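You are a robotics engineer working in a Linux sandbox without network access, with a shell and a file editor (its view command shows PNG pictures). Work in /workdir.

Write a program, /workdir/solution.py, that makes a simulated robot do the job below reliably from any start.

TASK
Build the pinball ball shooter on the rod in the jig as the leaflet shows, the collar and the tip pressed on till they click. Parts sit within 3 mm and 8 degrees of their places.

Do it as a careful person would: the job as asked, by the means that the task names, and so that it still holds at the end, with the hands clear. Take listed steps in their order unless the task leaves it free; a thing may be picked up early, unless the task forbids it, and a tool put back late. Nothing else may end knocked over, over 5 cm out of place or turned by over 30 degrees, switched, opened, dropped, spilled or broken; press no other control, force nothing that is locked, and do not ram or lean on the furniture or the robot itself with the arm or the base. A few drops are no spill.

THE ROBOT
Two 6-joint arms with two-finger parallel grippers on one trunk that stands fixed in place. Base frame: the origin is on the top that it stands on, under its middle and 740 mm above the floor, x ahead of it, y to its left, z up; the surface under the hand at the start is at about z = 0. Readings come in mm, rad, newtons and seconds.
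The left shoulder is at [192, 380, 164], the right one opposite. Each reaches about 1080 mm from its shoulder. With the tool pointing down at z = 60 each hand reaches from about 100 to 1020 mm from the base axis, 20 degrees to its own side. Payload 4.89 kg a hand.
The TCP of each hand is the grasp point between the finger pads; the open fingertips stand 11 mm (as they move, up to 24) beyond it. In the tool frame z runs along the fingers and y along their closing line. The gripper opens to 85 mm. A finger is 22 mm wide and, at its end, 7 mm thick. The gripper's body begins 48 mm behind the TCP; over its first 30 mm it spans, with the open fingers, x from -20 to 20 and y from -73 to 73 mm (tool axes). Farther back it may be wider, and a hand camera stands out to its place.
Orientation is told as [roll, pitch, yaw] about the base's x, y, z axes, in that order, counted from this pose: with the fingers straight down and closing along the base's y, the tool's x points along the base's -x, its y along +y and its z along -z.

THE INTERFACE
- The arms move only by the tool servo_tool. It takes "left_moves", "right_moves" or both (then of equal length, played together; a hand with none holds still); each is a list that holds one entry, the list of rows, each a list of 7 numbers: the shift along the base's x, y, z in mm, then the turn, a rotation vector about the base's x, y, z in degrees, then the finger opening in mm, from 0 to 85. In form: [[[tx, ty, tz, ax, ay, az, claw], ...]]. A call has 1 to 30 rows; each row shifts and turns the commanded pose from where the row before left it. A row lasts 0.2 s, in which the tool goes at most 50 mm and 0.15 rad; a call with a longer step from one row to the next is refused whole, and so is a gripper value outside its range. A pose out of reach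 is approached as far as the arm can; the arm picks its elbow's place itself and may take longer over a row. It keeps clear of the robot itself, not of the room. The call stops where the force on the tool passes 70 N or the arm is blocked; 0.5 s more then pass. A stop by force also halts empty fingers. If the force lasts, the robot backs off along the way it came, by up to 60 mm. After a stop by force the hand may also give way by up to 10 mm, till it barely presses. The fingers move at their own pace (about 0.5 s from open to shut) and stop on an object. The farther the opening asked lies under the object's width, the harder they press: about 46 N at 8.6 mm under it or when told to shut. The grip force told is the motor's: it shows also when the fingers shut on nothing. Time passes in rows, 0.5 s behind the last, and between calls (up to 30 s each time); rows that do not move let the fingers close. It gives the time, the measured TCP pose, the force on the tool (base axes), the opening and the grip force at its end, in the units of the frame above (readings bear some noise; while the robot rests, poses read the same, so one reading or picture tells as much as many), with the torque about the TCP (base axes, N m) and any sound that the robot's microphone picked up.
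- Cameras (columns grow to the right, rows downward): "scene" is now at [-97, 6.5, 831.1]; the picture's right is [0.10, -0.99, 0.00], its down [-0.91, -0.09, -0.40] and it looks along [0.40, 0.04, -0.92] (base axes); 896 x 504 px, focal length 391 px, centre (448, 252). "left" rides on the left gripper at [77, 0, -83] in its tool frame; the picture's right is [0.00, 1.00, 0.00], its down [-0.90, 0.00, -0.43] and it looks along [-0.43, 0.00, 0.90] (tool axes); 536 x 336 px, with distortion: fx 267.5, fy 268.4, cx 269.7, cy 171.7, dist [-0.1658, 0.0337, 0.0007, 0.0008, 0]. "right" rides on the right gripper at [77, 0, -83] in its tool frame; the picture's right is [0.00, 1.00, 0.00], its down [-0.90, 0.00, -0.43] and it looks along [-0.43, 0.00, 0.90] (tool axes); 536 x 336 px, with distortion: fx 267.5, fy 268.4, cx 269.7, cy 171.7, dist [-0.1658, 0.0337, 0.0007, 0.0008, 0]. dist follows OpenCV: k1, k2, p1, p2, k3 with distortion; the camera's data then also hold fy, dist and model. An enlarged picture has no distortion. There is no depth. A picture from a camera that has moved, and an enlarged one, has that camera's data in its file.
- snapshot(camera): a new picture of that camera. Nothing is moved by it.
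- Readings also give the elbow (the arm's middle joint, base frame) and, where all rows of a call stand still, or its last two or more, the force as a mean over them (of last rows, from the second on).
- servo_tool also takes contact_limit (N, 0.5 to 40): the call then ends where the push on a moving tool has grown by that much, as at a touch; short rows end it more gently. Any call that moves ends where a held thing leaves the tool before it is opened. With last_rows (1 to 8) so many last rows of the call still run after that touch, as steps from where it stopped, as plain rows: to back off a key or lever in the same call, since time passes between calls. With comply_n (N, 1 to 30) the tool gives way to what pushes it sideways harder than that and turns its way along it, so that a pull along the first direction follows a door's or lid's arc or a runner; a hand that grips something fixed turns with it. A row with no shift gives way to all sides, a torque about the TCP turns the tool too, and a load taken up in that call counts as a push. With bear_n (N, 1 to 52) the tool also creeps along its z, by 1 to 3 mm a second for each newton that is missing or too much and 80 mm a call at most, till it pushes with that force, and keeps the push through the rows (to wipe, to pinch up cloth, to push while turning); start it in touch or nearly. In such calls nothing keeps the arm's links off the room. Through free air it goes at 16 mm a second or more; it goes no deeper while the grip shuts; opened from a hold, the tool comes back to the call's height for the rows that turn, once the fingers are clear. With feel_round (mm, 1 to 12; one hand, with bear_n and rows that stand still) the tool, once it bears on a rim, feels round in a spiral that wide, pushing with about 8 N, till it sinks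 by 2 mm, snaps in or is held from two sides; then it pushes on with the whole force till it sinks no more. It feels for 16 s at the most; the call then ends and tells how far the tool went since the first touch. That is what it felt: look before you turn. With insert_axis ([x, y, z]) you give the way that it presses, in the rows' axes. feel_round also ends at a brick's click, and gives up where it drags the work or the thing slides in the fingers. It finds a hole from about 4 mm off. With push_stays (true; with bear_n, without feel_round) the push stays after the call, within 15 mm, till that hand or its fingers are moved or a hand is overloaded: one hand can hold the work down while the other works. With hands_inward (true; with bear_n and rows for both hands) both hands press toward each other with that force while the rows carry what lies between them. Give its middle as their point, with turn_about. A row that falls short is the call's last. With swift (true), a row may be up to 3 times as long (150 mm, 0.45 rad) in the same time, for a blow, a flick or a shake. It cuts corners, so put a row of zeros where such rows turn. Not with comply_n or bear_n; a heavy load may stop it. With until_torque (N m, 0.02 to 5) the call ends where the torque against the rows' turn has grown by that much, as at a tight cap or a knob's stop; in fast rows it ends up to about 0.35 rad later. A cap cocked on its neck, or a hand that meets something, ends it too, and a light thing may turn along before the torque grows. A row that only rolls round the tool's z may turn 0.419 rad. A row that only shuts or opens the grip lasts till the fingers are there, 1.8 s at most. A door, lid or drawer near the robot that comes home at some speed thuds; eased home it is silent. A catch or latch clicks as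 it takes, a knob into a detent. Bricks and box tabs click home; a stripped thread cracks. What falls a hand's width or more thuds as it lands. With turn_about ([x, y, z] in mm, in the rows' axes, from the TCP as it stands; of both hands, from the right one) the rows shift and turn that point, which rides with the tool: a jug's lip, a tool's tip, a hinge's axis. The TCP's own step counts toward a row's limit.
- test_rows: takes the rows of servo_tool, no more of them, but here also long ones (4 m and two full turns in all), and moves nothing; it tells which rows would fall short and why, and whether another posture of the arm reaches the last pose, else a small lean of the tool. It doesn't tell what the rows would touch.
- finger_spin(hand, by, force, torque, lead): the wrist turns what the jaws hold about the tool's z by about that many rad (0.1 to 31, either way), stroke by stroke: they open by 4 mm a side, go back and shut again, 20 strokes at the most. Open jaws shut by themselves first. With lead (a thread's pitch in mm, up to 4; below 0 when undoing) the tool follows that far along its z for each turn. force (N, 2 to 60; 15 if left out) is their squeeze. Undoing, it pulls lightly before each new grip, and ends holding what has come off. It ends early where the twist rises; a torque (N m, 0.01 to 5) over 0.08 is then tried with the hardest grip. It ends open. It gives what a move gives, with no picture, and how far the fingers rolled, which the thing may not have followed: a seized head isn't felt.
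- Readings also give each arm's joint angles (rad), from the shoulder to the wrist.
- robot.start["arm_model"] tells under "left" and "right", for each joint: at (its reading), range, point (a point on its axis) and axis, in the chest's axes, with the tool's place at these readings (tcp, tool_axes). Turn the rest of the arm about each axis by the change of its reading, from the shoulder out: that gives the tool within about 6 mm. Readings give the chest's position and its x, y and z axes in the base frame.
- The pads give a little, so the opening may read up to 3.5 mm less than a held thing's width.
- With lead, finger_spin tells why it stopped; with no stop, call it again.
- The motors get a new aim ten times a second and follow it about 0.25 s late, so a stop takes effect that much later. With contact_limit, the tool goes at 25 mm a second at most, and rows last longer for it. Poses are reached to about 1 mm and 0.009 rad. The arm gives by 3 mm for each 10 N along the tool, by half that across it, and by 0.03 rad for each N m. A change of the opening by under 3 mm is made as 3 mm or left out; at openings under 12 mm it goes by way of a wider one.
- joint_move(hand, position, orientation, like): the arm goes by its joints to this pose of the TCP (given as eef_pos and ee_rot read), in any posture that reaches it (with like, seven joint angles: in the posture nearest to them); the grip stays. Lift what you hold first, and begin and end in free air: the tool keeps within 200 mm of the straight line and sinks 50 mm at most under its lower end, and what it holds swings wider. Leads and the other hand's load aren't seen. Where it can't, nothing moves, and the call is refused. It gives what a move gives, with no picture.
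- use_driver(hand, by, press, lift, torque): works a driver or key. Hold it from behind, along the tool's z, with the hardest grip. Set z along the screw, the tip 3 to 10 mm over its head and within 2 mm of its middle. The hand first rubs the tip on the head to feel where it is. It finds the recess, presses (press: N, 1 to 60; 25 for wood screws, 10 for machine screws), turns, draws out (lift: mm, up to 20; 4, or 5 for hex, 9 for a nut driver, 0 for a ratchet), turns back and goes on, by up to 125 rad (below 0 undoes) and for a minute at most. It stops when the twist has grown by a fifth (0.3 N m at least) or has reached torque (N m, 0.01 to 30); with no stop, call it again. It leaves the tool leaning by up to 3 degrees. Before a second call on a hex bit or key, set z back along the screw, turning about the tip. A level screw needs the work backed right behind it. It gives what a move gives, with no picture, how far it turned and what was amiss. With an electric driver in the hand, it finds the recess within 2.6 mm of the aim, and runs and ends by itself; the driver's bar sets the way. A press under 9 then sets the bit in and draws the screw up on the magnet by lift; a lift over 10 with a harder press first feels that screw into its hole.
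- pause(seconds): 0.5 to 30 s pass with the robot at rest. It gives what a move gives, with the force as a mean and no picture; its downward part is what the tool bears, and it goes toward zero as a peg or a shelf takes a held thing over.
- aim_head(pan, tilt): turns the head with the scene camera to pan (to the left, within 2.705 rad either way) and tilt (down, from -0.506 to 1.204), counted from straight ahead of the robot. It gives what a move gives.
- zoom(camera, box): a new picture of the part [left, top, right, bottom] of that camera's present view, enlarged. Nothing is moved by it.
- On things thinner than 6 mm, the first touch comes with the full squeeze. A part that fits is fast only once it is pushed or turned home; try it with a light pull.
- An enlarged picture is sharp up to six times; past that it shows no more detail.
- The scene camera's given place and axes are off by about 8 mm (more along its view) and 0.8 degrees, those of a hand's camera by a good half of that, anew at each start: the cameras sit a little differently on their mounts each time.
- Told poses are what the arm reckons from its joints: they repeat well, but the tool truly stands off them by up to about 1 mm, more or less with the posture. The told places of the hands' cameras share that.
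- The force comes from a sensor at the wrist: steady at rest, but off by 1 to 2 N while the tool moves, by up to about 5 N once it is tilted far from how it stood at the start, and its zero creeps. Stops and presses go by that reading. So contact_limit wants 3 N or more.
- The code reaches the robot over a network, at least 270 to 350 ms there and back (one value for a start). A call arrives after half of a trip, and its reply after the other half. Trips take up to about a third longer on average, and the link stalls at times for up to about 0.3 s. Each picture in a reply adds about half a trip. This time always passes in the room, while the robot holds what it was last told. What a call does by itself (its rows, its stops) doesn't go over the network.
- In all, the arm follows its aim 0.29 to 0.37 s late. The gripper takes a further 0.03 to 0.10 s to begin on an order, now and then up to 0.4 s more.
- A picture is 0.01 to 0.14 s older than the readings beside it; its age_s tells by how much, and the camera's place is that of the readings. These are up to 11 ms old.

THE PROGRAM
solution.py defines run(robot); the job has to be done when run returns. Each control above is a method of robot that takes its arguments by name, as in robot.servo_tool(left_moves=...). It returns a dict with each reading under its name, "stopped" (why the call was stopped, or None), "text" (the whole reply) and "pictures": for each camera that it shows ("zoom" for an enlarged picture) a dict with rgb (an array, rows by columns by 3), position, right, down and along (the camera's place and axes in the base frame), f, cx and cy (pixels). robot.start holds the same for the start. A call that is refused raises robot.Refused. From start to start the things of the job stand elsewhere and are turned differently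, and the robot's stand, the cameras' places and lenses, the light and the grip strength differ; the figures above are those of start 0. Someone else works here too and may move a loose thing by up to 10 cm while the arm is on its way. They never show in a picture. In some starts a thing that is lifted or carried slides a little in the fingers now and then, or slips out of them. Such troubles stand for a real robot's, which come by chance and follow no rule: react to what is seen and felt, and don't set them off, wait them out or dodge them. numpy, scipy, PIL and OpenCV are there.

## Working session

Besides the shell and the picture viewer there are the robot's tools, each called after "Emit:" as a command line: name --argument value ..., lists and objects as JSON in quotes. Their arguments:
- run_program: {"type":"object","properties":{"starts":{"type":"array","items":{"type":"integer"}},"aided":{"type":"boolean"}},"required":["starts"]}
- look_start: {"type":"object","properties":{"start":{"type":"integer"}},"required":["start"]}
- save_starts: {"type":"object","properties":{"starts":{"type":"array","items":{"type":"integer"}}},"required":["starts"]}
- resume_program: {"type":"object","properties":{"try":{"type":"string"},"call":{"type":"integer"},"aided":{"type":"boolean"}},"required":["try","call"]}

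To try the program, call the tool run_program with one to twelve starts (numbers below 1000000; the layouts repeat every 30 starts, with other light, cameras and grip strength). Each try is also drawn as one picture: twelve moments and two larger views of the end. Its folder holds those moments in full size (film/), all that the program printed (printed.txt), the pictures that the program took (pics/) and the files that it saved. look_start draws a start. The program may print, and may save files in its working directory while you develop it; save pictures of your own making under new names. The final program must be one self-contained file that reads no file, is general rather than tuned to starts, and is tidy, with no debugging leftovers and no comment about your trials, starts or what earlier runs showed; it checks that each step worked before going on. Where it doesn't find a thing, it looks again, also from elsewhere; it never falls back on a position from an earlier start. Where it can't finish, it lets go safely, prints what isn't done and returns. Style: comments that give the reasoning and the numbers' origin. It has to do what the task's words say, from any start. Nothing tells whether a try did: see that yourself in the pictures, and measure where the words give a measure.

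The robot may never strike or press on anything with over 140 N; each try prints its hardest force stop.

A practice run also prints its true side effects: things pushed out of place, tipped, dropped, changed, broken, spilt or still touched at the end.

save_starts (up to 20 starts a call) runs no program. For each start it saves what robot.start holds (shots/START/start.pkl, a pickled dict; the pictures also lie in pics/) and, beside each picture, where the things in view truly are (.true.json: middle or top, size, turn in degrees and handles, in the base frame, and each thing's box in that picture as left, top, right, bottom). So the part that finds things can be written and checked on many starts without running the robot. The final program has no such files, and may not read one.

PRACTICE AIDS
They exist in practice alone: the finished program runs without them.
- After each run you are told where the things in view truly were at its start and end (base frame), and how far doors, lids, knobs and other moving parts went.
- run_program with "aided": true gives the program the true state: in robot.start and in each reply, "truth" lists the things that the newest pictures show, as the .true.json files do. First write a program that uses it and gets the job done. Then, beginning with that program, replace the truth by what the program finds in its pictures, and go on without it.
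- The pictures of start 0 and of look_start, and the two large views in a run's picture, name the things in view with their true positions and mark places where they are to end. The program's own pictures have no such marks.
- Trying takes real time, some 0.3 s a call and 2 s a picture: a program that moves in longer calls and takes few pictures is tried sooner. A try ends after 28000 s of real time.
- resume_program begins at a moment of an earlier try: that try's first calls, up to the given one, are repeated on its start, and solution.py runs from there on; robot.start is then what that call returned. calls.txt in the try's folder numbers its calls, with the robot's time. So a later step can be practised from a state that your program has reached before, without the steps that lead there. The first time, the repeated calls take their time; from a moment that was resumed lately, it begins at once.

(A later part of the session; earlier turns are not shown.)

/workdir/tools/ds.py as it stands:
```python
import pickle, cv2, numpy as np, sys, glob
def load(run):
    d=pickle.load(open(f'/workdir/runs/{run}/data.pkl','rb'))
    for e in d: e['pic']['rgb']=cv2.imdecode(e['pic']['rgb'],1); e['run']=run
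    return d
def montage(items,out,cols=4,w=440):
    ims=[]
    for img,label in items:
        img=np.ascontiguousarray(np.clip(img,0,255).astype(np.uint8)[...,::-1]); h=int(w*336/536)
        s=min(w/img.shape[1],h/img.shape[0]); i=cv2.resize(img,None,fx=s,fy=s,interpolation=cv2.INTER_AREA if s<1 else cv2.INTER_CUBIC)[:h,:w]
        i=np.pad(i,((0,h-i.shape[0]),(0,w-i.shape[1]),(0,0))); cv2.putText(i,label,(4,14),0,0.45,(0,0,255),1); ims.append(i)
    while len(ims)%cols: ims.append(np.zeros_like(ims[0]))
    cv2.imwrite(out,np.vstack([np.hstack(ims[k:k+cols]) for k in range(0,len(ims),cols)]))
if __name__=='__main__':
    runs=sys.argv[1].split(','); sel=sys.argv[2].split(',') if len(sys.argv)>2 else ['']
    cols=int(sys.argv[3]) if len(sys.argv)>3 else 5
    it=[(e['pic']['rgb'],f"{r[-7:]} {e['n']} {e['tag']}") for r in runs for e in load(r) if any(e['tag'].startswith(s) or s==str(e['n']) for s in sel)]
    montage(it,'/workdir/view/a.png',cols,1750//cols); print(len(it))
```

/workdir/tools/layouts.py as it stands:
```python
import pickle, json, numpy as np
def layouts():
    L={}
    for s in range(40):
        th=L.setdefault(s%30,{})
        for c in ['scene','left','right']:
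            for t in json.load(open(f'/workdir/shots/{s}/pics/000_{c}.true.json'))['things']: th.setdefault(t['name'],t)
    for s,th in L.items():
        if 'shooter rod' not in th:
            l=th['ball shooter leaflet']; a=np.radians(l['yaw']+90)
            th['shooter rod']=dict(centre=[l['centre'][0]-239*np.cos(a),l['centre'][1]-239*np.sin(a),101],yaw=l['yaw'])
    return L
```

```bash
cd /workdir && cat dev/p5_*.py
```

```text
# --------------------------------------------------------------------------------------
# Recognising things: their edges are projected into a picture, for many trial poses at
# once, and compared with the edges that the picture shows.
# --------------------------------------------------------------------------------------
def loop(size, height, face=0, outer=True, rounding=None, centre=(0, 0), weight=1.0, count=24):
    """A level circle (`size` is its radius) or rounded rectangle (`size` is length and width).
    It shows if the face it borders does (1 upward, -1 downward), or its outer wall does.
    A row for each point: the point, the tangent, two normals."""
    half = np.array(size) / 2 if rounding else np.array([size, size])
    rounding = rounding or size
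    angles = np.radians(np.arange(0.5, 361))
    curve = (rounding * np.exp(1j * angles) + (half[0] - rounding) * np.sign(np.cos(angles))
             + 1j * (half[1] - rounding) * np.sign(np.sin(angles)) + complex(*centre))
    arc = np.r_[0, np.cumsum(np.abs(np.diff(curve)))]
    along = (np.arange(count) + 0.5) * arc[-1] / count
    flat, ahead = (np.interp(along + step, arc, curve)[:, None] for step in (0, 0.01))
    tangents = (ahead - flat) / np.abs(ahead - flat)
    points, tangents = (np.hstack([c.real, c.imag, 0 * c.real]) for c in (flat, tangents))
    return np.stack([points + height * UP, tangents * weight * arc[-1] / count,
                     0 * points + face * UP, outer * np.cross(tangents, UP)], axis=1)


@dataclass
class Shape:
    loops: list
    walls: tuple = ()       # (radius, from, to) of upright cylinders, whose outline depends on the view

    def __post_init__(self):
        self.rows = np.concatenate(self.loops)

    def outline(self, view, at, axes):
        """Pixels and pixel tangents of the edges for n poses; hidden edges have no length."""
        eye = np.einsum("ni,nij->nj", view.camera.at - at, axes)
        points, tangents = self.rows[:, 0], self.rows[:, 1]
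        facing = np.maximum(*(eye @ normals.T - np.sum(points * normals, axis=1)
                              for normals in (self.rows[:, 2], self.rows[:, 3])))
        points, tangents = [points + 0 * eye[:, None]], [tangents * (facing > 0)[..., None]]
        for radius, low, high in self.walls:
            flat = eye[:, :1] + 1j * eye[:, 1:2]
            beside = np.maximum(np.abs(flat), radius)
            rims = radius * flat / beside * np.exp(np.array([1j, -1j]) * np.arccos(radius / beside))
            for height in low + (np.arange(8) + 0.5) / 8 * (high - low):
                points.append(np.dstack([rims.real, rims.imag, 0 * rims.real + height]))
                tangents.append(0 * points[-1] + (beside > radius)[..., None] * (high - low) / 8 * UP)
        points, tangents = (np.concatenate(rows, axis=1) @ axes.transpose(0, 2, 1) for rows in (points, tangents))
        pixels = view.project(points + at[:, None])
        return pixels, (view.project(points + at[:, None] + 0.01 * tangents) - pixels) * 100

    def match(self, view, at, axes, blur=0.0):
        """The share of the outline that lies on like edges, from -1 to 1, for n poses."""
        pixels, tangents = self.outline(view, at, axes)
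        lengths = np.abs(tangents) + 1e-9
        agreement = -np.real(view.edges(pixels, blur) * np.conj(tangents) ** 2) / lengths
        return agreement.sum(axis=1) / lengths.sum(axis=1)


class Sheet(Shape):
    """Printed lines run beside a leaflet's edges, so only a step up to white counts here."""

    def match(self, view, at, axes, blur=0.0):
        pixels, tangents = self.outline(view, at, axes)
        inward = -1j * tangents / (np.abs(tangents) + 1e-9) * (1.5 + blur)
        steps = sample(view.shade, pixels + inward) - sample(view.shade, pixels - inward)
        return np.mean(np.clip(steps / 0.4, -1, 1) * view.inside(pixels, 3 + blur), axis=1)


def coil_shape(part, end, middle, wire):
    """A spring, with the radii of its wire's centre line. Rings stand for the turns, which
    match at any phase."""
    ends = [loop(end + side * wire / 2, height, face, outer=side > 0) for side in (-1, 1)
            for height, face in ((part.length - wire / 2, 1), (wire / 2, -1))]
    turns = [loop(end + (middle - end) * np.sin(np.pi * share), share * part.length, weight=0.6, count=12)
             for share in np.arange(1, 7) / 7]
    belly = [loop(middle + 0.3, part.length / 2, face, outer=False, weight=0.6) for face in (-1, 1) if middle > end]
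    return Shape(ends + turns + belly)


# All sizes are measured in enlarged pictures. The jig shows its outline, the rod's knob and two screws.
SCREWS = 43.0       # from the jig's middle
GROOVE = 15.0       # from the tip's open end
SHAPES = {
    JIG: Shape([loop(JIG_SIZE[:2], JIG_SIZE[2], 1, rounding=4, count=72), loop(15.5, 29, 1),
                *(loop(3.8, 28.3, 1, centre=(0, side * SCREWS), count=12) for side in (-1, 1))]),
    BLOCK: Shape([loop(BLOCK_SIZE[:2], BLOCK_SIZE[2], 1, rounding=1, count=72)]),
    SHORT_SPRING: coil_shape(SHORT_SPRING, 6.6, 7.9, 1.3),
    LONG_SPRING: coil_shape(LONG_SPRING, 6.1, 6.1, 1.2),
    HOUSING: Shape([loop(FLANGE[:2], FLANGE[2], 1, rounding=12, count=48),
                    loop(9.25, 45, 1, weight=1.5), loop(5.5, 45, 1, outer=False, weight=2),
                    *(loop(3.4, 5.5, 1, centre=(side * 20, 0), count=12) for side in (-1, 1))], ((9.25, 5, 45),)),
    COLLAR: Shape([loop(8.8, 10, 1), loop(8.8, 0, -1), loop(4.3, 10, 1, outer=False), loop(4.3, 0, -1, outer=False)],
                  ((9.0, 0, 10),)),
    TIP: Shape([loop(7.7, 0, -1), loop(4.2, 0, -1, outer=False), loop(8.0, GROOVE), loop(5.75, 22, 1),
                loop(8.0, 19, 1, weight=0.2)], ((8.0, 0.5, 19),))}
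SHEET = Sheet([loop((305, 420), 0, 1, outer=False, rounding=1, centre=(152.5, 0), count=120)])
# Points of the jig that can be told sharply, and how far off a fit of its outline may leave them.
LANDMARKS = (*(([0, side * SCREWS, 28.3], Shape([loop(3.8, 0, 1)]), 2.5) for side in (-1, 1)),
             ([0, 0, ROD_TOP], Shape([loop(2.75, 0, 1, weight=2), loop(4.0, -1.2, 1)]), 7.0))
# About three quarters of the match that each thing gives in a poor picture. Springs give
# least, since rings are a rough likeness of their turns.
LEAST_MATCH = {JIG: 0.6, BLOCK: 0.6, SHORT_SPRING: 0.43, HOUSING: 0.42, LONG_SPRING: 0.33, COLLAR: 0.55, TIP: 0.5}
LEVEL = np.eye(3)[:2]


def slides(directions, reach):
    return [np.r_[reach * np.asarray(direction, float), 0, 0, 0] for direction in directions]


def spin(degrees):
    return [np.r_[0, 0, 0, np.radians(degrees) * UP]]


def settle(view, shape, pose, freedoms, pivot=None, finest=0.25):
    """The best pose within reach of `pose` and its match. Each freedom is a shift and a turn about
    the pivot that may be applied either way. A grid over them all is halved round its best
    point, on ever sharper edges, till its steps are under `finest` pixels."""
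    pivot = pose.at if pivot is None else pivot
    freedoms = np.array(freedoms)

    def poses(shares):
        twists = shares @ freedoms
        turns = turn(twists[:, 3:])
        return pivot + twists[:, :3] + turns @ (pose.at - pivot), turns @ pose.axes

    pixels = shape.outline(view, *poses(np.eye(len(freedoms) + 1)[:, 1:] * 0.1))[0]
    spans = 10 * np.sqrt(np.mean(np.abs(pixels[1:] - pixels[0]) ** 2, axis=1)) + 1e-6
    step = max(3.0, (np.prod(2 * spans + 3) / 2500) ** (1 / len(spans)))
    best, counts = np.zeros(len(spans)), np.ceil(spans / step)
    while step > finest / 2:
        grid = np.stack(np.meshgrid(*(np.arange(-n, n + 1) for n in counts)), -1).reshape(-1, len(spans))
        shares = np.clip(best + grid * step / spans, -1, 1)
        best = shares[np.argmax(shape.match(view, *poses(shares), max(step / 2, 1)))]
        step, counts = step / 2, [2] * len(spans)
    at, axes = poses(best[None])
    return Pose(at[0], axes[0]), shape.match(view, at, axes)[0]


def refit(view, part, pose, reach, degrees):
    """The thing slid and turned on its support till it matches best."""
    turns = spin(degrees) if part in (JIG, BLOCK, HOUSING) or not pose.upright else []
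    return settle(view, SHAPES[part], pose, slides(LEVEL, reach) + turns, middle_of(part, pose))


def right_colour(view, part, pose):
    """Tells the round things apart. Wood and brass are warm; the grey table isn't, nor is steel
    unless it mirrors wood. The tip is white, and springs are all edges."""
    pixels, tangents = SHAPES[part].outline(view, pose.at[None], pose.axes[None])
    hull = cv2.convexHull(np.round(pixels[tangents != 0][:, None].view(float)).astype(np.int32))
    outside = cv2.fillConvexPoly(np.ones(view.shade.shape, np.uint8), hull, 0)
    beyond = cv2.distanceTransform(outside, cv2.DIST_L2, 3) / view.scale(middle_of(part, pose))
    body, band = outside == 0, (beyond > 2) & (beyond < 6)
    if not (body.any() and band.any()):
        return False
    warmth = np.percentile(view.warmth[body], 85)
    if part in (JIG, BLOCK, COLLAR):
        return warmth > 0.15
    if part is TIP:
        return warmth < 0.2 and np.median(view.shade[body]) > np.median(view.shade[band]) + 0.1
    on_wood = ground_of(part, pose)[2] > 5
    return (warmth < 0.3 or on_wood) and (part is HOUSING or view.busy[body].mean() > 0.45)


def groove_depth(view, pose):
    """By how much the darkest line round the tip, about where its groove should be, is darker
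    than the wall 1 mm to either side: 0.03 or more for the groove, next to nothing elsewhere."""
    toward = bearing(pose.inverted().place(view.camera.at))
    arc = TIP.radius * np.array([heading(toward + angle) for angle in np.linspace(-0.9, 0.9, 25)])
    heights = GROOVE + np.linspace(-2.25, 2.25, 19)
    shades = sample(view.shade, view.project(pose.place(arc + heights[:, None, None] * UP))).mean(axis=1)
    return np.max(np.minimum(shades[:-8], shades[8:]) - shades[4:-4])


def recognise(view, part, guess, reach):
    """A resting thing's pose near `guess`, or None if the picture doesn't show it there. A lying
    tip is tried both ways round: its chamfer and its groove tell the closed end."""
    pose, match = refit(view, part, guess, reach, 15)
    if part is TIP and not pose.upright:
        fits = (pose, match), refit(view, part, swung(part, guess, np.pi), reach, 15)
        pose, match = max(fits, key=lambda fit: fit[1] + 3 * groove_depth(view, fit[0]))
    return pose if match > LEAST_MATCH[part] else None


def rests(part, fallen):
    """The poses in which a thing may rest over the origin. The tip is laid out on its side and
    the rest upright, but a part that has fallen may be either way."""
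    poses = []
    if part is not TIP or fallen:
        count = {JIG: 18, BLOCK: 30, HOUSING: 12}.get(part, 1)
        poses += [standing(np.zeros(3), yaw) for yaw in np.arange(count) * np.pi / count]
    if part is TIP or fallen and part in PARTS:
        yaws = {HOUSING: AZIMUTHS[::2], LONG_SPRING: AZIMUTHS[:24]}.get(part, AZIMUTHS[:24:2])
        poses += [lying(part, np.zeros(3), yaw, edge) for yaw in yaws for edge in range(1 + (part is HOUSING))]
    return poses


def scan(view, part, spots, step, fallen=False):
    """Up to three leads: poses that match fairly, on spots that form a grid of `step` mm. Only
    spots with a strong edge within the thing's radius are tried."""
    to_edge = cv2.distanceTransform((view.busy < 0.6).astype(np.uint8), cv2.DIST_L2, 3)
    poses = rests(part, fallen)
    matches = np.zeros((len(poses), len(spots)))
    for row, pose in zip(matches, poses):
        near = sample(to_edge, view.project(spots + middle_of(part, pose))[:, None])[:, 0]
        tried = near < (part.radius + step) * view.scale(spots)
        if tried.any():
            row[tried] = SHAPES[part].match(view, spots[tried] + pose.at, np.tile(pose.axes, (tried.sum(), 1, 1)),
                                            step / 2 * view.scale(spots.mean(axis=0)))
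    fits = []
    while len(fits) < 8 and matches.max() > 0.15:
        which, where = np.unravel_index(np.argmax(matches), matches.shape)
        fits.append(refit(view, part, poses[which].shifted(spots[where]), step, 12))
        matches[:, np.linalg.norm(spots - spots[where], axis=1) < 1.5 * part.radius] = 0
    return [pose for pose, match in sorted(fits, key=lambda fit: -fit[1])
            if match > 0.7 * LEAST_MATCH[part] and right_colour(view, part, pose)][:3]


def jig_leads(view):
    """Scans a wide view where there is wood with bare table round it, which rules out the
    wood-coloured floor."""
    spots = np.mgrid[-300:1000:6, -1000:1000:6, 0:1].reshape(3, -1).T.astype(float)
    spots = spots[view.inside(view.project(spots), 8)][:32000]      # cv2.remap takes no more rows
    ring = np.array([heading(azimuth) for azimuth in AZIMUTHS[::4]])
    wood, table = (np.median(sample(view.warmth, view.project(spots[:, None] + radius * ring + JIG.length * UP)), 1)
                   for radius in (26, 80))
    spots = spots[(wood > 0.15) & (wood - table > 0.12)]
    return scan(view, JIG, spots, 6) if len(spots) else []


def fit_jig(view, guess, reach, degrees):
    """The jig as the picture shows it. It may leave the table along the line of sight, which
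    takes up the error of a camera that isn't calibrated yet."""
    pose, _ = refit(view, JIG, guess, reach, degrees)
    return settle(view, SHAPES[JIG], pose, slides(LEVEL, 3) + slides([unit(view.camera.at - pose.at)], 16) + spin(2))


def fit_leaflet(view, jig):
    """The leaflet stands somewhere behind the jig, roughly faces it and leans back by 30 degrees."""
    guesses = [jig @ Pose(np.array([150.0, side, 1]), turn([0, np.radians(30 - 90), 0])) for side in (-200, 0, 200)]
    freedoms = slides([jig.axes[:, 0]], 70) + slides([jig.axes[:, 1]], 110) + spin(30)
    return max((settle(view, SHEET, guess, freedoms) for guess in guesses), key=lambda fit: fit[1])


def sightings(view, jig):
    """The landmarks that the view shows: (view, place on the jig, pixel)."""
    pose, match = fit_jig(view, jig, 25, 6)
    found = []
    for point, shape, reach in LANDMARKS if match > 0.4 else ():
        mark, match = settle(view, shape, standing(pose.place(point)), slides(LEVEL, reach), finest=0.1)
        if match > 0.4 and view.inside(view.project(mark.at), 12):
            found.append((view, point, view.project(mark.at)))
    return found


def adjust(seen, mount, jig):
    """The camera's mount and the jig's pose that explain the sightings best, and their misses in
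    mm. Seen with the hand turned several ways, an error of the mount goes round with the hand,
    while one of the jig stays."""
    def unpack(x):
        return mount @ Pose(x[:3], turn(x[3:6] / 600)), jig @ standing([x[6], x[7], 0], x[8] / 100)

    def misses(x):
        trial_mount, trial_jig = unpack(x)
        result = []
        for view, point, pixel in seen:
            view.camera, place = view.tool @ trial_mount, trial_jig.place(point)
            result.append((view.project(place) - pixel) / view.scale(place))
        return np.array(result)

    # Misses count against the 0.3 mm noise of the told poses, and changes of the mount against
    # its stated error: 4 mm across the view, more along it, and half a degree.
    best = optimize.least_squares(lambda x: np.r_[misses(x).view(float) / 0.3, x[:6] / [4, 4, 10, 5, 5, 5]],
                                  np.zeros(9), loss="soft_l1").x
    return *unpack(best), np.abs(misses(best))
```

```bash
cd /workdir && cat dev/p6_*.py
```

```text
# --------------------------------------------------------------------------------------
# Finding out where things are
# --------------------------------------------------------------------------------------
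CELL = 7.5
# The table round the jig, up to the other work beside it, in the jig's frame.
CELLS = np.moveaxis(np.mgrid[-300:301:CELL, -435:436:CELL, 0:1][..., 0], 0, -1)
# From straight above the round parts are alike. In this order the surer ones claim a place first.
PRECEDENCE = (HOUSING, COLLAR, TIP, LONG_SPRING, SHORT_SPRING)
ON_JIG = ("jig", "rod", "stack")


def frame_height(thing):
    """The height of a picture, in mm, that shows the thing with room to spare."""
    return {JIG: 170, BLOCK: 200, HOUSING: 90, LONG_SPRING: 100}.get(thing, 60)


class Bench:
    """Keeps the room's solids and the things' places in step with what the cameras show."""

    def __init__(self, robot):
        self.room = Room()
        self.arms = Arms(robot, self.room)
        self.eyes = Eyes(robot, self.arms)
        self.places = {}        # the poses of the loose things that have been found
        self.jigs = {}          # the jig's pose as each calibrated hand reckons it
        self.planner = None

    @property
    def hand(self):
        return self.planner.hand

    @property
    def jig(self):
        return self.planner.jig

    def find_jig(self):
        """Both hands rise, which frees the view, and look round from up there. Till the jig shows
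        where the leaflets are, the hands stay above their height."""
        self.room.solids["unseen"] = half_space(280 * UP, UP)
        pans = {hand: self.room.joints[hand][0] for hand in HANDS}
        for hand in HANDS:
            self.arms.go(hand, np.array([pans[hand], *FOLDED[:4], self.room.joints[hand][5]]))
        for swing, quarter, hand in product((0, 0.8, -0.8), (0, 1, -1, 2), HANDS):
            # The camera looks past the fingers, first toward the table in front of the trunk.
            pan = pans[hand] + swing
            aim = bearing(([250, 0, 0] - self.arms.tool(hand).at) * MIRROR[hand]) + quarter * np.pi / 2
            if not self.arms.go(hand, np.array([pan, *FOLDED[:4], np.clip(wrap(pan - aim), -2.9, 2.9)])):
                continue
            for lead in jig_leads(self.eyes.picture(hand)):
                view = self.eyes.picture(hand, lead.place(JIG.length * UP), frame_height(JIG))
                pose, match = fit_jig(view, lead, 12, 10)
                if match > LEAST_MATCH[JIG] and right_colour(view, JIG, pose):
                    del self.room.solids["unseen"]
                    ray = view.camera.at - pose.at
                    return standing(pose.at - ray * pose.at[2] / ray[2], wrap(bearing(pose.axes[:, 0]), np.pi))
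        raise DeadEnd("the jig is nowhere to be seen")

    def take_stock(self):
        """Finds the jig and the leaflet, and makes ready the hand that reaches the rod best."""
        jig = self.find_jig()
        furnish(self.room, jig)
        self.room.solids["leaflet"] = slab(jig.place([260, 0, 135]), [340, 1000, 270], bearing(jig.axes[:, 0]))
        hand = min(HANDS, key=lambda hand: abs(np.linalg.norm(SHOULDER * MIRROR[hand] - jig.at) - 560))
        self.planner = Planner(self.room, jig, other(hand))
        self.planner.choose_parks()
        self.use(hand)
        self.find_leaflet()

    def find_leaflet(self):
        """If it can't be made out, the box that stands for it stays in its place."""
        views, aim = [], self.jig.place([140, 0, 60])
        for _ in range(4):
            view = self.eyes.look(self.hand, aim, 700, 540, (10, 20, 30), ("leaflet", *ON_JIG), views)
            if view is None:
                return
            sheet, match = fit_leaflet(view, self.jig)
            if match > 0.55:
                self.room.solids["leaflet"] = easel(sheet.at * [1, 1, 0], bearing(sheet.axes[:, 0]))
                return
            views, aim = [*views, view], sheet.place([70, 0, 0])

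    def park(self, hand):
        if not self.arms.go(hand, self.room.parks[hand]):
            raise Setback(f"there is no way to park the {hand} arm")
        self.arms.fingers(hand, 85)

    def use(self, hand):
        if hand != self.hand:
            self.park(self.hand)
            self.planner.hand = hand
        if hand not in self.jigs:
            self.calibrate(hand)
        self.planner.jig = self.jigs[hand]
        furnish(self.room, self.jig)

    def calibrate(self, hand):
        """Looks down the rod with the hand turned three or more ways, leaning as it will when it
        brings a part, so that the errors of that posture go into the jig's pose."""
        views, seen, mount = [], [], self.eyes.mounts[hand]
        for _ in range(7):
            if not self.eyes.face(hand, self.jig.place(ROD_TOP * UP), 175, (0, 8), GRIP_RAY, ON_JIG, views):
                break
            views.append(self.eyes.picture(hand, self.jig.place(JIG.length * UP), 130))
            seen += sightings(views[-1], self.jig)
            if len(seen) >= 8:
                better, jig, misses = adjust(seen, mount, self.jig)
                if np.sum(misses < 0.8) >= 8:
                    self.eyes.mounts[hand], self.jigs[hand] = better, jig
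                    return
        raise Setback("the pictures of the jig don't agree")

    def place(self, thing, pose):
        self.places[thing] = pose
        self.room.solids[thing.name] = solid_of(thing, pose)
        if thing is BLOCK:
            self.room.solids["pegs"] = pegs_of(pose)

    def forget(self, thing):
        self.room.solids.pop(thing.name, None)
        if thing is BLOCK:
            self.room.solids.pop("pegs", None)
        return self.places.pop(thing, None)

    def supported(self, spots):
        """The spots, raised onto the block or the jig where they lie within these."""
        heights = [thing.length * (self.room.solids[thing.name](spots + 5 * UP) <= 0)
                   for thing in (JIG, BLOCK) if thing.name in self.room.solids]
        return spots + np.max(heights, axis=0)[..., None] * UP

    def vacant(self, points, margin):
        return np.min([solid(points) for name, solid in self.room.solids.items()
                       if name not in ("table", "jig", "block", "pegs")], axis=0) > margin

    def confirm(self, thing, lead):
        """Takes a lead for the thing if a nearer, slanted look shows it too: that tells its
        height. If the first look doesn't, one from another side may."""
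        views = []
        while len(views) < 2 and None not in views and self.vacant(middle_of(thing, lead), 3):
            views.append(self.eyes.look(self.hand, middle_of(thing, lead), frame_height(thing), 330,
                                        (35, 25, 45, 12, 0), unlike=views))
            pose = views[-1] and recognise(views[-1], thing, lead, 6)
            if pose and right_colour(views[-1], thing, pose):
                self.place(thing, pose)
                return

    def sweep(self, things, around, slants, fallen):
        """Looks over the table tile by tile, from `around` outward, till the things are found.
        A tile gives 1.3 pixels a mm for parts. What lies at its edge is left to the next one."""
        tile, edge, fine = (420, 60, 1) if BLOCK in things else (250, 28, 3)
        cells = self.jig.place(CELLS)
        within = (np.mgrid[:fine, :fine, :1].reshape(3, -1).T - np.array([1, 1, 0]) * (fine - 1) / 2) * CELL / fine
        wanted = np.exp(-np.linalg.norm(cells - around, axis=2) / 250) * self.vacant(cells + 8 * UP, 4)
        for _ in range(24):
            things = [thing for thing in things if thing not in self.places]
            if not things or not wanted.any():
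                return
            gain = ndimage.uniform_filter(wanted, int(0.8 * tile / CELL), mode="constant") * (wanted > 0)
            target = cells[np.unravel_index(np.argmax(gain), gain.shape)]
            wanted[np.linalg.norm(cells - target, axis=2) < 30] = 0
            view = self.eyes.look(self.hand, self.supported(target) + 8 * UP, tile, 500, slants)
            if view is None:
                continue
            shown = view.inside(view.project(cells), 4) & self.vacant(cells + 8 * UP, 0)
            shown[shown] = self.room.in_sight(self.hand, self.room.joints[self.hand], view.camera.at,
                                              self.supported(cells[shown]) + 8 * UP)
            wanted[shown & view.inside(view.project(cells), edge)] = 0
            spots = self.supported((cells[shown][:, None] + within).reshape(-1, 3))
            # Enlarging a lead from here weeds out most false ones without a move.
            leads = []
            for thing in things if shown.any() else ():
                for lead in scan(view, thing, spots, CELL / fine, fallen):
                    close = self.eyes.picture(self.hand, middle_of(thing, lead), frame_height(thing))
                    pose = recognise(close, thing, lead, 4)
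                    if pose and right_colour(close, thing, pose):
                        leads.append((thing, pose))
            for thing, lead in leads:
                if thing not in self.places:
                    self.confirm(thing, lead)

    def survey(self, parts, around, fallen):
        """Checks the places that are known and looks for the rest: from above, then at a slant,
        then with the other hand. The block comes first, since parts may stand on it."""
        known = {thing: self.forget(thing) for thing in (BLOCK, *PRECEDENCE) if thing in self.places}
        for thing, pose in known.items():
            self.confirm(thing, pose)
        for switch, slants in ((False, (0, 15, 30, 45)), (False, (35, 45, 20)), (True, (0, 15, 30, 45))):
            if all(part in self.places for part in parts):
                return
            if switch:
                self.use(other(self.hand))
            self.sweep([BLOCK], around, slants, False)
            self.sweep([part for part in PRECEDENCE if part in parts], around, slants, fallen)
            fallen = True
```

```bash
cd /workdir && cat dev/p7_*.py dev/z_spy.py dev/z_drop.py; cat tools/ed.py tools/lib.py
```

```text
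# --------------------------------------------------------------------------------------
# Building the shooter
# --------------------------------------------------------------------------------------
OVER_ROD = 45.0     # height over the rod's top at which a part arrives and the hand leaves
LOAD = 30.0         # how far a carried part may stand out from the fingertips
# Places to try when a part is held up: the pads centre it, so most lie across their closing line.
TRIALS = ((0, 0), (1, 0), (-1, 0), (0, 0.9), (0, -0.9), (2, 0), (-2, 0), (1, 0.9), (-1, -0.9), (1, -0.9), (-1, 0.9))


@dataclass
class Load:
    part: Part
    held: Pose          # in the tool frame
    width: float        # the opening that was read on it
    origin: Pose        # where it was taken from


class Builder(Bench):
    def __init__(self, robot):
        super().__init__(robot)
        self.load = None        # what the working hand carries
        self.way_out = None     # while that hand is in a tight spot: the opening and pose to leave by
        self.offered = set()    # parts that have been brought over the rod, and so may be on it
        self.lost_at = None     # where to start looking for a part that has gone
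        self.clicks_before = 0

    def seated(self, part):
        return self.jig @ standing(part.seat * UP, np.pi / 2)

    def holds_load(self):
        """The fingers keep squeezing, so they close further once the part has gone."""
        return self.load and self.arms.opening(self.hand) > self.load.width - 5

    def withdraw(self):
        """Out of a tight spot by the way the hand came; it lets go unless it is to carry a part."""
        if self.way_out:
            opening, pose = self.way_out
            if not self.load:
                self.arms.fingers(self.hand, opening)
            self.arms.line(self.hand, pose, 20)
            self.way_out = None

    def recover(self):
        """Clears up after a setback: a part that is still held goes back to where it was."""
        if self.load and not self.holds_load():
            self.load, self.lost_at = None, self.arms.tool(self.hand).at
        self.withdraw()
        if self.load:
            self.set_down(self.load.origin)

    def pick(self, part, grip):
        """Whether the part is in the hand; if not, another grip has to be planned. A last look
        from just over the part shows whether it is still there, and corrects the aim."""
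        hand, planned = self.hand, grip.tool @ grip.held
        rise = hover_height(part, planned) * UP
        self.arms.fingers(hand, grip.opening)
        if not self.arms.reach(hand, grip.tool.shifted(rise), then=[grip.tool]):
            return False
        self.lost_at = self.forget(part).at
        pose = recognise(self.eyes.picture(hand, middle_of(part, planned), frame_height(part)), part, planned, 6)
        if pose is None:
            raise Setback("it is no longer where it was seen")
        tool = pose @ grip.held.inverted()
        if stride(step_between(grip.tool, tool)) > 40 or np.linalg.norm(tool.at - grip.tool.at) > 4:
            self.place(part, pose)
            return False
        self.arms.line(hand, tool.shifted(rise))
        self.way_out = grip.opening, tool.shifted(rise + 15 * UP)
        if self.arms.line(hand, tool, 5, contact_limit=8) or self.arms.short_of(hand, tool) > 6:
            raise Setback("the fingers didn't get down beside it")
        # The pads give by up to 3.5 mm.
        width = self.arms.fingers(hand, 0)
        if not -4.2 < width - grip.width < 2:
            raise Setback(f"the fingers shut to {width:.0f} mm, which isn't its width")
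        held = self.arms.tool(hand).inverted() @ pose
        self.load = Load(part, held.shifted([0, -middle_of(part, held)[1], 0]), width, pose)
        self.withdraw()
        return True

    def set_down(self, pose):
        hand, part = self.hand, self.load.part
        tool, rise = pose @ self.load.held.inverted(), (hover_height(part, pose) + 15) * UP
        if not self.arms.reach(hand, tool.shifted(rise), LOAD, then=[tool]):
            raise Setback("there is no way to put it down")
        self.way_out = self.load.width + 12, tool.shifted(rise)
        self.arms.line(hand, tool.shifted(-UP), 4, contact_limit=5)
        if not self.holds_load():
            raise Setback("it has slipped out of the fingers")
        self.load = None
        self.place(part, pose)
        self.withdraw()

    def go_over_rod(self, ways, rise, depth, load=0.0):
        """To `rise` over the first of the tool poses that can be reached and lowered by `depth`."""
        for tool, _ in ways[:8]:
            if self.arms.reach(self.hand, tool.shifted(rise * UP), load, then=[tool.shifted(-depth * UP)]):
                return tool
        raise Setback("there is no way to the rod")

    def feel_down(self, tool, depth, slack, pitch, pace, limit):
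        """Lowers the hand to `depth` under the pose `tool`. Where it is held up more than `slack`
        short of that, it lifts a little and tries again to one side. The pose that worked, or None."""
        closing = tool.axes[:, 1]
        for across, along in TRIALS:
            aim = tool.shifted(pitch * (across * np.cross(closing, UP) + along * closing))
            self.arms.line(self.hand, aim.shifted((self.arms.tool(self.hand).at - aim.at) * UP), 5)
            self.arms.line(self.hand, aim.shifted(-depth * UP), pace, contact_limit=limit)
            if self.arms.tool(self.hand).at[2] < aim.at[2] - depth + slack:
                return aim
            self.arms.shift(self.hand, 4 * UP)
        return None

    def slip_in_hand(self):
        """How far the held part is off where it should be, square to its axis."""
        part, tool = self.load.part, self.arms.tool(self.hand)
        pose, closing = tool @ self.load.held, tool.axes[:, 1]
        view = self.eyes.picture(self.hand, middle_of(part, pose), 0.7 * frame_height(part))
        seen, match = settle(view, SHAPES[part], pose, slides([np.cross(closing, UP)], 5) + slides([closing], 1))
        return (seen.at - pose.at) * (match > 0.6 * LEAST_MATCH[part])

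    def thread(self):
        """Leads the held part over the rod's top and down to its seat, or as far as the hand can go."""
        hand, part = self.hand, self.load.part
        depth = ROD_TOP - lowest_on_rod(part, self.load.held)
        tool = self.go_over_rod(self.planner.onto_rod(hand, part, self.load.held), OVER_ROD, depth, LOAD)
        self.way_out = 2 * part.radius + 16, tool.shifted(OVER_ROD * UP)
        self.offered.add(part)
        self.arms.line(hand, tool.shifted(14 * UP), 15)
        if not self.holds_load():
            raise Setback("it has slipped out of the fingers")
        self.clicks_before = self.arms.clicks
        # The rod's chamfer catches even the collar from 1.5 mm off. The tip rubs with up to 7 N.
        tool = self.feel_down(tool.shifted(-self.slip_in_hand()), 7, 2, 1.8, 1.2, 10 if part is TIP else 4)
        if tool is None:
            raise Setback("it doesn't go over the rod's top")
        self.load, self.lost_at = None, self.jig.at
        self.way_out = 2 * part.radius + 16, tool.shifted(OVER_ROD * UP)
        stack = [solid_of(each, self.seated(each)) for each in PARTS[:PARTS.index(part) + 1]]
        self.room.solids["stack"] = lambda points: np.min([solid(points) for solid in stack], axis=0)
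        # It may catch on the step where the rod grows from 8 to 9.5 mm.
        self.feel_down(tool, depth, 8, 0.7, *((2, 12) if part is TIP else (5, 7)))
        self.withdraw()

    def find_on_rod(self, part):
        """The part's pose at about its seat, seen from one of up to three sides, or None. There
        the rod and the neighbours hide some of its edges."""
        seat, views = self.seated(part), []
        while len(views) < 3:
            view = self.eyes.look(self.hand, middle_of(part, seat), frame_height(part), 260, (45, 35, 55),
                                  ignore=ON_JIG, unlike=views)
            if view is None:
                break
            sideways = unit(np.cross(view.camera.at - seat.at, UP))
            pose, match = settle(view, SHAPES[part], seat, slides([UP], 7) + slides([sideways], 1.5)
                                 + (spin(90) if part is HOUSING else []))
            if match > 0.75 * LEAST_MATCH[part]:
                return pose
            views.append(view)
        return None

    def fit(self, part):
        """From the table onto the rod; first to an open spot, if it lies too awkwardly."""
        if part in self.offered and part not in self.places and self.find_on_rod(part):
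            return
        for _ in range(15):
            if part not in self.places:
                lost = self.lost_at is not None
                self.survey(PARTS[PARTS.index(part):], self.lost_at * [1, 1, 0] if lost else self.jig.at, lost)
            if part not in self.places:
                raise DeadEnd("it is nowhere to be seen")
            grip = self.planner.plan(part, self.places[part])
            if grip is None:
                raise DeadEnd("neither hand can get at it")
            self.planner.tried.append(grip)
            self.use(grip.hand)
            if not self.pick(part, grip):
                continue
            if grip.goal:
                self.set_down(grip.goal)
                continue
            self.thread()
            if self.find_on_rod(part):
                return
            raise Setback("it isn't to be seen on the rod")
        raise Setback("no grip has worked so far")

    def straighten(self):
        """Turns the housing till its flange lies along the jig, to half of the 8 degrees allowed."""
        hand, seat, opening = self.hand, self.seated(HOUSING), 2 * HOUSING.radius + 16
        for _ in range(5):
            pose = self.find_on_rod(HOUSING)
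            if pose is None:
                raise Setback("it isn't to be seen on the rod")
            error = wrap(bearing(pose.axes[:, 0]) - bearing(seat.axes[:, 0]), np.pi)
            if abs(error) < np.radians(4):
                return
            # The TCP goes along a chord, which up to 0.5 rad is as good as the arc round the rod.
            back = seat @ standing([0, 0, 0], np.clip(-error, -0.5, 0.5)) @ seat.inverted()
            rise = ROD_TOP + OVER_ROD - HOUSING.seat
            tools = [tool for tool, _, _ in grip_poses(HOUSING, seat, True)
                     if lowest_on_rod(HOUSING, tool.inverted() @ seat) == HOUSING.seat]
            rises = np.linspace(0, rise, 6)
            after = self.planner.column(hand, [back @ tool for tool in tools], rises, opening, ("rod", "stack"))
            tools = [tool for tool, leeway in zip(tools, after) if leeway >= 1]
            self.arms.fingers(hand, opening)
            tool = self.go_over_rod(self.planner.down_the_rod(hand, tools, rises, opening) if tools else [], rise, 0)
            self.way_out = opening, tool.shifted(rise * UP)
            if self.arms.line(hand, tool, 5, contact_limit=8):
                raise Setback("the fingers didn't get down beside it")
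            self.arms.fingers(hand, 2 * HOUSING.radius - 4)
            self.way_out = opening, back @ tool.shifted(rise * UP)
            self.arms.line(hand, back @ tool, 15)
            self.withdraw()
        raise Setback("it doesn't stay straight")

    def press(self, part):
        """Straight down with both fingertips: astride the rod on the collar, shut on the tip. A
        push fit takes up to 45 N, so the push grows to 52 N, by the 10 N that 3 mm of give make."""
        hand, (wide, narrow) = self.hand, (20, 11) if part is COLLAR else (0, 0)
        at = self.jig.place((part.seat + part.length + finger_reach(narrow)) * UP)
        tools = [Pose(at, attitude(azimuth, 0)) for azimuth in AZIMUTHS]
        self.arms.fingers(hand, wide)
        tool = self.go_over_rod(self.planner.down_the_rod(hand, tools, (60, 0), 20), 60, 0)
        self.way_out = wide, tool.shifted(60 * UP)
        self.arms.line(hand, tool.shifted(12 * UP), 8)
        self.arms.fingers(hand, narrow)
        unloaded = self.arms.force(hand)[2]
        if not self.arms.line(hand, tool.shifted(-6 * UP), 2, contact_limit=4):
            raise Setback("the fingertips didn't meet it")
        for _ in range(10):
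            push, clicked = self.arms.force(hand)[2] - unloaded, self.arms.clicks > self.clicks_before
            if push > (20 if clicked else 52):
                break
            self.arms.play(hand, [np.r_[-1.5 * UP, 0, 0, 0]] * 2)
        proud = self.arms.tool(hand).at[2] - at[2]
        self.arms.shift(hand, 10 * UP)
        self.withdraw()
        if self.arms.clicks == self.clicks_before:
            raise Setback("it didn't click")
        if abs(proud) > 3:
            raise Setback(f"it clicked, but is felt {proud:.0f} mm off its seat")

    def stand_clear(self):
        if self.planner:
            self.park(self.hand)

    def persist(self, name, step, *arguments):
        """Tries a step till it has worked, or can't. Whether it has."""
        for _ in range(8):
            try:
                self.recover()
                step(*arguments)
                return True
            except Setback as setback:
                print(f"To {name}: {setback}; trying again.")
            except DeadEnd as dead_end:
                print(f"Can't {name}: {dead_end}.")
                break
        return False


def run(robot):
    builder = Builder(robot)
    steps = [("find the jig", builder.take_stock),
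             ("fit the short spring", builder.fit, SHORT_SPRING),
             ("fit the housing", builder.fit, HOUSING),
             ("set the housing straight", builder.straighten),
             ("fit the long spring", builder.fit, LONG_SPRING),
             ("fit the collar", builder.fit, COLLAR),
             ("press the collar on", builder.press, COLLAR),
             ("keep the housing straight", builder.straighten),
             ("fit the tip", builder.fit, TIP),
             ("press the tip on", builder.press, TIP)]
    while steps and builder.persist(*steps[0]):
        del steps[0]
    clear = builder.persist("stand clear", builder.stand_clear)
    undone = [step[0] for step in steps] + ["stand clear"] * (not clear)
    print("Not done: " + ", ".join(undone) + "." if undone else "The shooter is built.")


# ---- dev only ----
import pickle, sys, time, traceback
np.set_printoptions(precision=1,suppress=True,linewidth=200)
NAMES=dict(zip((*PARTS,BLOCK,JIG),['short barrel spring','shooter housing','long shooter spring','brass shooter collar','white shooter tip','spring peg block','shooter rod']))
LOG=[]
class Spy:
    def __init__(s,robot):
        s.r=robot; s.start=robot.start; s.Refused=robot.Refused; s.T={t['name']:t for t in robot.start.get('truth',[])}; s.data=[]; s.n=0; s.last=dict(robot.start); s.now={}
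    def test_rows(s,**k):
        r=s.r.test_rows(**k); s.n+=1
        if 'fall short' in r['text']: say('test_rows',r['text'][:200].replace('\n',' '))
        return r
    def servo_tool(s,**k):
        r=s.r.servo_tool(**k); s.n+=1; s.last.update(r)
        extra=[l for l in r['text'].split('\n') if not l.startswith(('left','right','chest','clock','head','stops so')) and 'as was asked' not in l]
        if extra: say('  !',[e[:160] for e in extra])
        return r
    def zoom(s,**k):
        r=s.r.zoom(**k); s.n+=1; s.now={t['name']:t for t in r.get('truth',[])}; s.T.update(s.now)
        p=dict(r['pictures']['zoom']); p['rgb']=cv2.imencode('.png',np.ascontiguousarray(p['rgb']))[1]; h=k['camera']
        f=sys._getframe(2); direct=f.f_code.co_name!='look'
        if not direct: f=f.f_back
        L=f.f_locals; part=L.get('thing') or L.get('part'); tag=f.f_code.co_name
        if tag=='sweep': tag='lead' if direct else 'tile'
        m=B.eyes.mounts[h]
        s.data.append(dict(n=s.n,tag=tag+(' '+part.name if part and tag!='tile' else ''),hand=h,pic=p,truth=dict(s.T),now=list(s.now),mount=(m.at,m.axes),
            poses={a:(b.at,b.axes) for a,b in L.items() if isinstance(b,Pose)},read={a:b for a,b in s.last.items() if a.startswith(('left','right','clock'))}))
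        return r
def say(*a): LOG.append(f"[{S.n} {S.last['clock']:.0f}s] "+' '.join(map(str,a)))
def err(part,pose):
    t=S.T.get(NAMES[part])
    if not t: return ''
    d=middle_of(part,pose)-t['centre']; yaw=np.degrees(bearing(pose.axes[:,0 if pose.upright else 2]))
    return f"err {d}"+(f" dyaw {wrap(yaw-t['yaw'],180 if pose.upright else 360):.0f}" if part in (HOUSING,BLOCK) or not pose.upright else '')+(f" tilt {t['tilt']}" if t['tilt'] not in (0,90) else '')
def hook(owner,name,after):
    get,put=(owner.__getitem__,owner.__setitem__) if isinstance(owner,dict) else (lambda n:getattr(owner,n),lambda n,v:setattr(owner,n,v))
    f=get(name)
    def g(*a,**k):
        r=f(*a,**k); after(r,*a,**k); return r
    put(name,g)
G=globals(); LASTFIT=[]
hook(G,'settle',lambda r,*a,**k:LASTFIT.__setitem__(slice(None),[*LASTFIT[-1:],r]))
hook(G,'recognise',lambda r,v,p,g,reach:say(' ',S.data[-1]['tag'],*((f'{SHAPES[p].match(v,r.at[None],r.axes[None])[0]:.2f}',err(p,r),'' if right_colour(v,p,r) else 'BADCOLOUR') if r else (f'NO {LASTFIT[-1][1]:.2f}',err(p,g))),*([f'both {LASTFIT[0][1]:.2f} {LASTFIT[1][1]:.2f} groove {groove_depth(v,LASTFIT[0][0]):.2f} {groove_depth(v,LASTFIT[1][0]):.2f}'] if p is TIP else [])))
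hook(G,'adjust',lambda r,seen,m,j:say('adjust',len(seen),'jig',r[1].at[:2],S.T.get('shooter rod',{}).get('centre'),'mount',(m.inverted()@r[0]).at,'miss',r[2]))
hook(G,'fit_leaflet',lambda r,*a:say(f'leaflet {r[1]:.2f}',a[1].inverted().place(r[0].at)))
hook(Bench,'find_jig',lambda r,b:say('jig',r.at,f'{LASTFIT[-1][1]:.2f}'))
hook(Bench,'survey',lambda r,b,*a:say('surveyed',[p.name for p in b.places],'tiles',sum(e['tag']=='tile' for e in S.data)))
hook(Planner,'plan',lambda g,pl,p,pose:say('PLAN',p.name,pose.at,'upright' if pose.upright else 'lying',g and (g.hand,round(np.degrees(np.arcsin(g.tool.axes[2,0]))),g.width,g.opening,round(g.cost,1),g.goal and g.goal.at)))
hook(Builder,'pick',lambda r,b,p,g:say('  picked',r and (b.load.width,b.arms.opening(b.hand))))
hook(Builder,'slip_in_hand',lambda r,b:say('  slip',r,f'{LASTFIT[-1][1]:.2f}',err(b.load.part,(b.arms.tool(b.hand)@b.load.held).shifted(r))))
hook(Builder,'feel_down',lambda r,b,tool,depth,*a:say('  feel',round(depth),r and (r.at-tool.at)[:2],'at',b.arms.tool(b.hand).at-tool.at,'F',b.arms.force(b.hand)))
hook(Builder,'find_on_rod',lambda r,b,p:say('  on rod',p.name,f'{LASTFIT[-1][1]:.2f}',r and (f'{r.at[2]-p.seat:.1f}',err(p,r),f"{np.degrees(wrap(bearing(r.axes[:,0])-bearing(b.jig.axes[:,1]),np.pi)):.1f}")))
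hook(Builder,'press',lambda r,b,p:say('  pressed',p.name,b.arms.clicks))
_shift=Arms.shift
def shift(s,hand,by,*a,**k):
    f=sys._getframe(1)
    if f.f_code.co_name=='press': say('  proud',round(f.f_locals['proud'],1),'push',round(f.f_locals['push']),'op',s.opening(hand))
    return _shift(s,hand,by,*a,**k)
Arms.shift=shift
hook(Eyes,'face',lambda r,e,h,pt,*a:r or say('  no viewpoint',pt,a[0]))
_run=run; _print=print; _init=Builder.__init__
def __init(s,robot):
    global B; B=s; _init(s,robot)
Builder.__init__=__init
def print(*a): _print(f"[{S.n}]",*a); say('>>>',*a)
def run(robot):
    global S; S=Spy(robot); t0=time.time()
    try: _run(S)
    except Exception: _print(traceback.format_exc()[-1200:])
    say('real',round(time.time()-t0),'cpu',round(time.process_time()))
    open('log.txt','w').write('\n'.join(LOG)+'\n'); pickle.dump(S.data,open('data.pkl','wb'))
DROPPED=set(); _play=Arms.play
def play(s,hand,steps,**k):
    f=sys._getframe(1)
    if B.load and B.load.part not in DROPPED and f.f_code.co_name=='go':
        DROPPED.add(B.load.part); rng=np.random.default_rng(int(abs(s.readings['left_eef_pos'][0])*1000+S.n))
        n=int(len(steps)*rng.uniform(0,1)**2)
        if n: _play(s,hand,steps[:n])
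        say('DROP',B.load.part.name,'from',s.tool(hand).at)
        s.claw[hand]=40; _play(s,hand,[s.REST]); s.claw[hand]=0; _play(s,hand,[s.REST])
        raise Setback('(dropped on purpose)')
    return _play(s,hand,steps,**k)
Arms.play=play
hook(Bench,'survey',lambda r,b,parts,*a:say('   truth',{k:v for k,v in S.T[NAMES[parts[0]]].items() if k in('centre','tilt','foot_top_z')}))
_p=print
def print(*a):
    if 'on purpose' not in a[0]: _p(*a)
class Ed:
    def __init__(s,p): s.p='/workdir/dev/'+p; s.s=open(s.p).read()
    def __enter__(s): return s
    def __call__(s,a,b):
        assert s.s.count(a)==1,(s.s.count(a),a)
        s.s=s.s.replace(a,b)
    def between(s,a,b,new):
        assert s.s.count(a)==1,(s.s.count(a),a)
        i=s.s.index(a); j=s.s.index(b,i) if b else len(s.s); s.s=s.s[:i]+new+s.s[j:]
    def __exit__(s,t,*a):
        if t is None: open(s.p,'w').write(s.s)
import sys,time,pickle,glob,os; sys.path[:0]=['/workdir/tools']
for f in sorted(glob.glob('/workdir/dev/p[0-9]_*.py')): exec(compile(open(f).read(),f,'exec'))
from ds import load, montage
from layouts import layouts
np.set_printoptions(precision=2,suppress=True,linewidth=200)
NAMES=dict(zip(PARTS,['short barrel spring','shooter housing','long shooter spring','brass shooter collar','white shooter tip']))
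def true_pose(part,t):
    c=np.array(t['centre'],float)
    return standing([*c[:2],t['foot_top_z'][0]],np.radians(t['yaw'])) if t['tilt']<45 else lying(part,c-part.radius*UP,np.radians(t['yaw']))
def tool_of(e,h=None):
    h=h or e['hand']; r=e['read']; return Pose(np.array(r[h+'_eef_pos']),Rotation.from_euler('xyz',r[h+'_ee_rot']).as_matrix()@TOOL_DOWN)
def world(th,e=None):
    room=Room(); r=th['shooter rod']; jig=standing([*r['centre'][:2],0],np.radians(r['yaw']+90)); furnish(room,jig)
    t=th['ball shooter leaflet']; a=np.radians(t['yaw']+90); room.solids['leaflet']=easel(np.array(t['centre'])*[1,1,0]-97*heading(a),a)
    if 'spring peg block' in th: t=th['spring peg block']; b=standing(np.array(t['centre'])*[1,1,0],np.radians(t['yaw'])); room.solids['block']=solid_of(BLOCK,b); room.solids['pegs']=pegs_of(b)
    poses={p:true_pose(p,th[n]) for p,n in NAMES.items() if n in th and th[n]['centre'][2]<46 and np.linalg.norm(np.array(th[n]['centre'][:2])-jig.at[:2])>5}
    for p in poses: room.solids[p.name]=solid_of(p,poses[p])
    if e: room.joints={h:np.delete(e['read'][h+'_joint angles'],2) for h in HANDS}; room.parks=dict(room.joints)
    return room,jig,poses
RUNS=['010_start1','010_start4']+[f'011_start{k}' for k in (0,2,3,5,6,7,8,9,10,11,12,13)]
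def told_mount(e): return tool_of(e).inverted()@told_pose(e['pic'])
def view_of(e,mount=None):
    v=View(e['pic'],tool_of(e),mount or told_mount(e)); v.raw=e['pic']['rgb']; return v
def draw(v,items,k=2):
    im=cv2.resize(v.raw,None,fx=k,fy=k,interpolation=cv2.INTER_CUBIC)
    for shape,pose,*col in items:
        px,t=shape.outline(v,pose.at[None],pose.axes[None])
        for p in px[0][np.abs(t[0])>1e-6]: cv2.circle(im,(int((p.real+.5)*k*4),int((p.imag+.5)*k*4)),6,col[0] if col else (255,0,255),-1,cv2.LINE_AA,2)
    return im
def true_jig(d):
    r=d[-1]['truth']['shooter rod']; return standing([*r['centre'][:2],0],np.radians(r['yaw']+90))
def calibrated(d,tags=('calib','jigmid'),verbose=False):
    jig=true_jig(d); out={}
    for h in HANDS:
        E=[e for e in d if e['hand']==h and e['tag'] in tags]
        if len(E)<3: continue
        m=told_mount([e for e in d if e['hand']==h][0]); seen=[s for e in E for s in sightings(view_of(e,m),jig)]
        mount,j,miss=adjust(seen,m,jig); out[h]=mount; out['jig']=j
        c=m.inverted()@mount
        if verbose: print(d[0]['run'],h,len(seen),'/',3*len(E),'jig',(j.at-jig.at)[:2],f'{np.degrees(bearing(j.axes[:,0])):.2f}',c.at,Rotation.from_matrix(c.axes).as_rotvec(degrees=True),miss)
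    return out
def dataset(runs=RUNS):
    f='/workdir/view/calib.pkl'; C=pickle.load(open(f,'rb')) if os.path.exists(f) else {}
    for run in runs:
        d=load(run)
        if 'shooter rod' not in d[-1]['truth']: continue
        if run not in C: C[run]={k:(p.at,p.axes) for k,p in calibrated(d,('calib','jigmid','jigfar')).items()}; pickle.dump(C,open(f,'wb'))
        for e in d:
            e['mount']=Pose(*C[run][e['hand']]) if e['hand'] in C[run] else told_mount(e); e['jig']=Pose(*C[run]['jig']); e['d']=d
            e['part']=next((p for p in PARTS if e['tag'].endswith(p.name)),None)
            yield e
def crop(v,im,point,mm,k=2):
    c=v.project(point); h=v.scale(point)*mm/2; M=np.array([[1,0,-(c.real+.5-h*1.6)*k],[0,1,-(c.imag+.5-h)*k]])
    return cv2.warpAffine(im,M,(int(3.2*h*k),int(2*h*k)))
def newset(pattern):
    for f in sorted(glob.glob(f'/workdir/runs/{pattern}/data.pkl')):
        d=load(f.split('/')[-2])
        for e in d:
            if 'poses' not in e: break
            e['mount']=Pose(*e['mount']); e['poses']={k:Pose(*v) for k,v in e['poses'].items()}; e['d']=d
            e['part']=next((p for p in (*PARTS,BLOCK) if e['tag'].endswith(p.name)),None)
            yield e
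```

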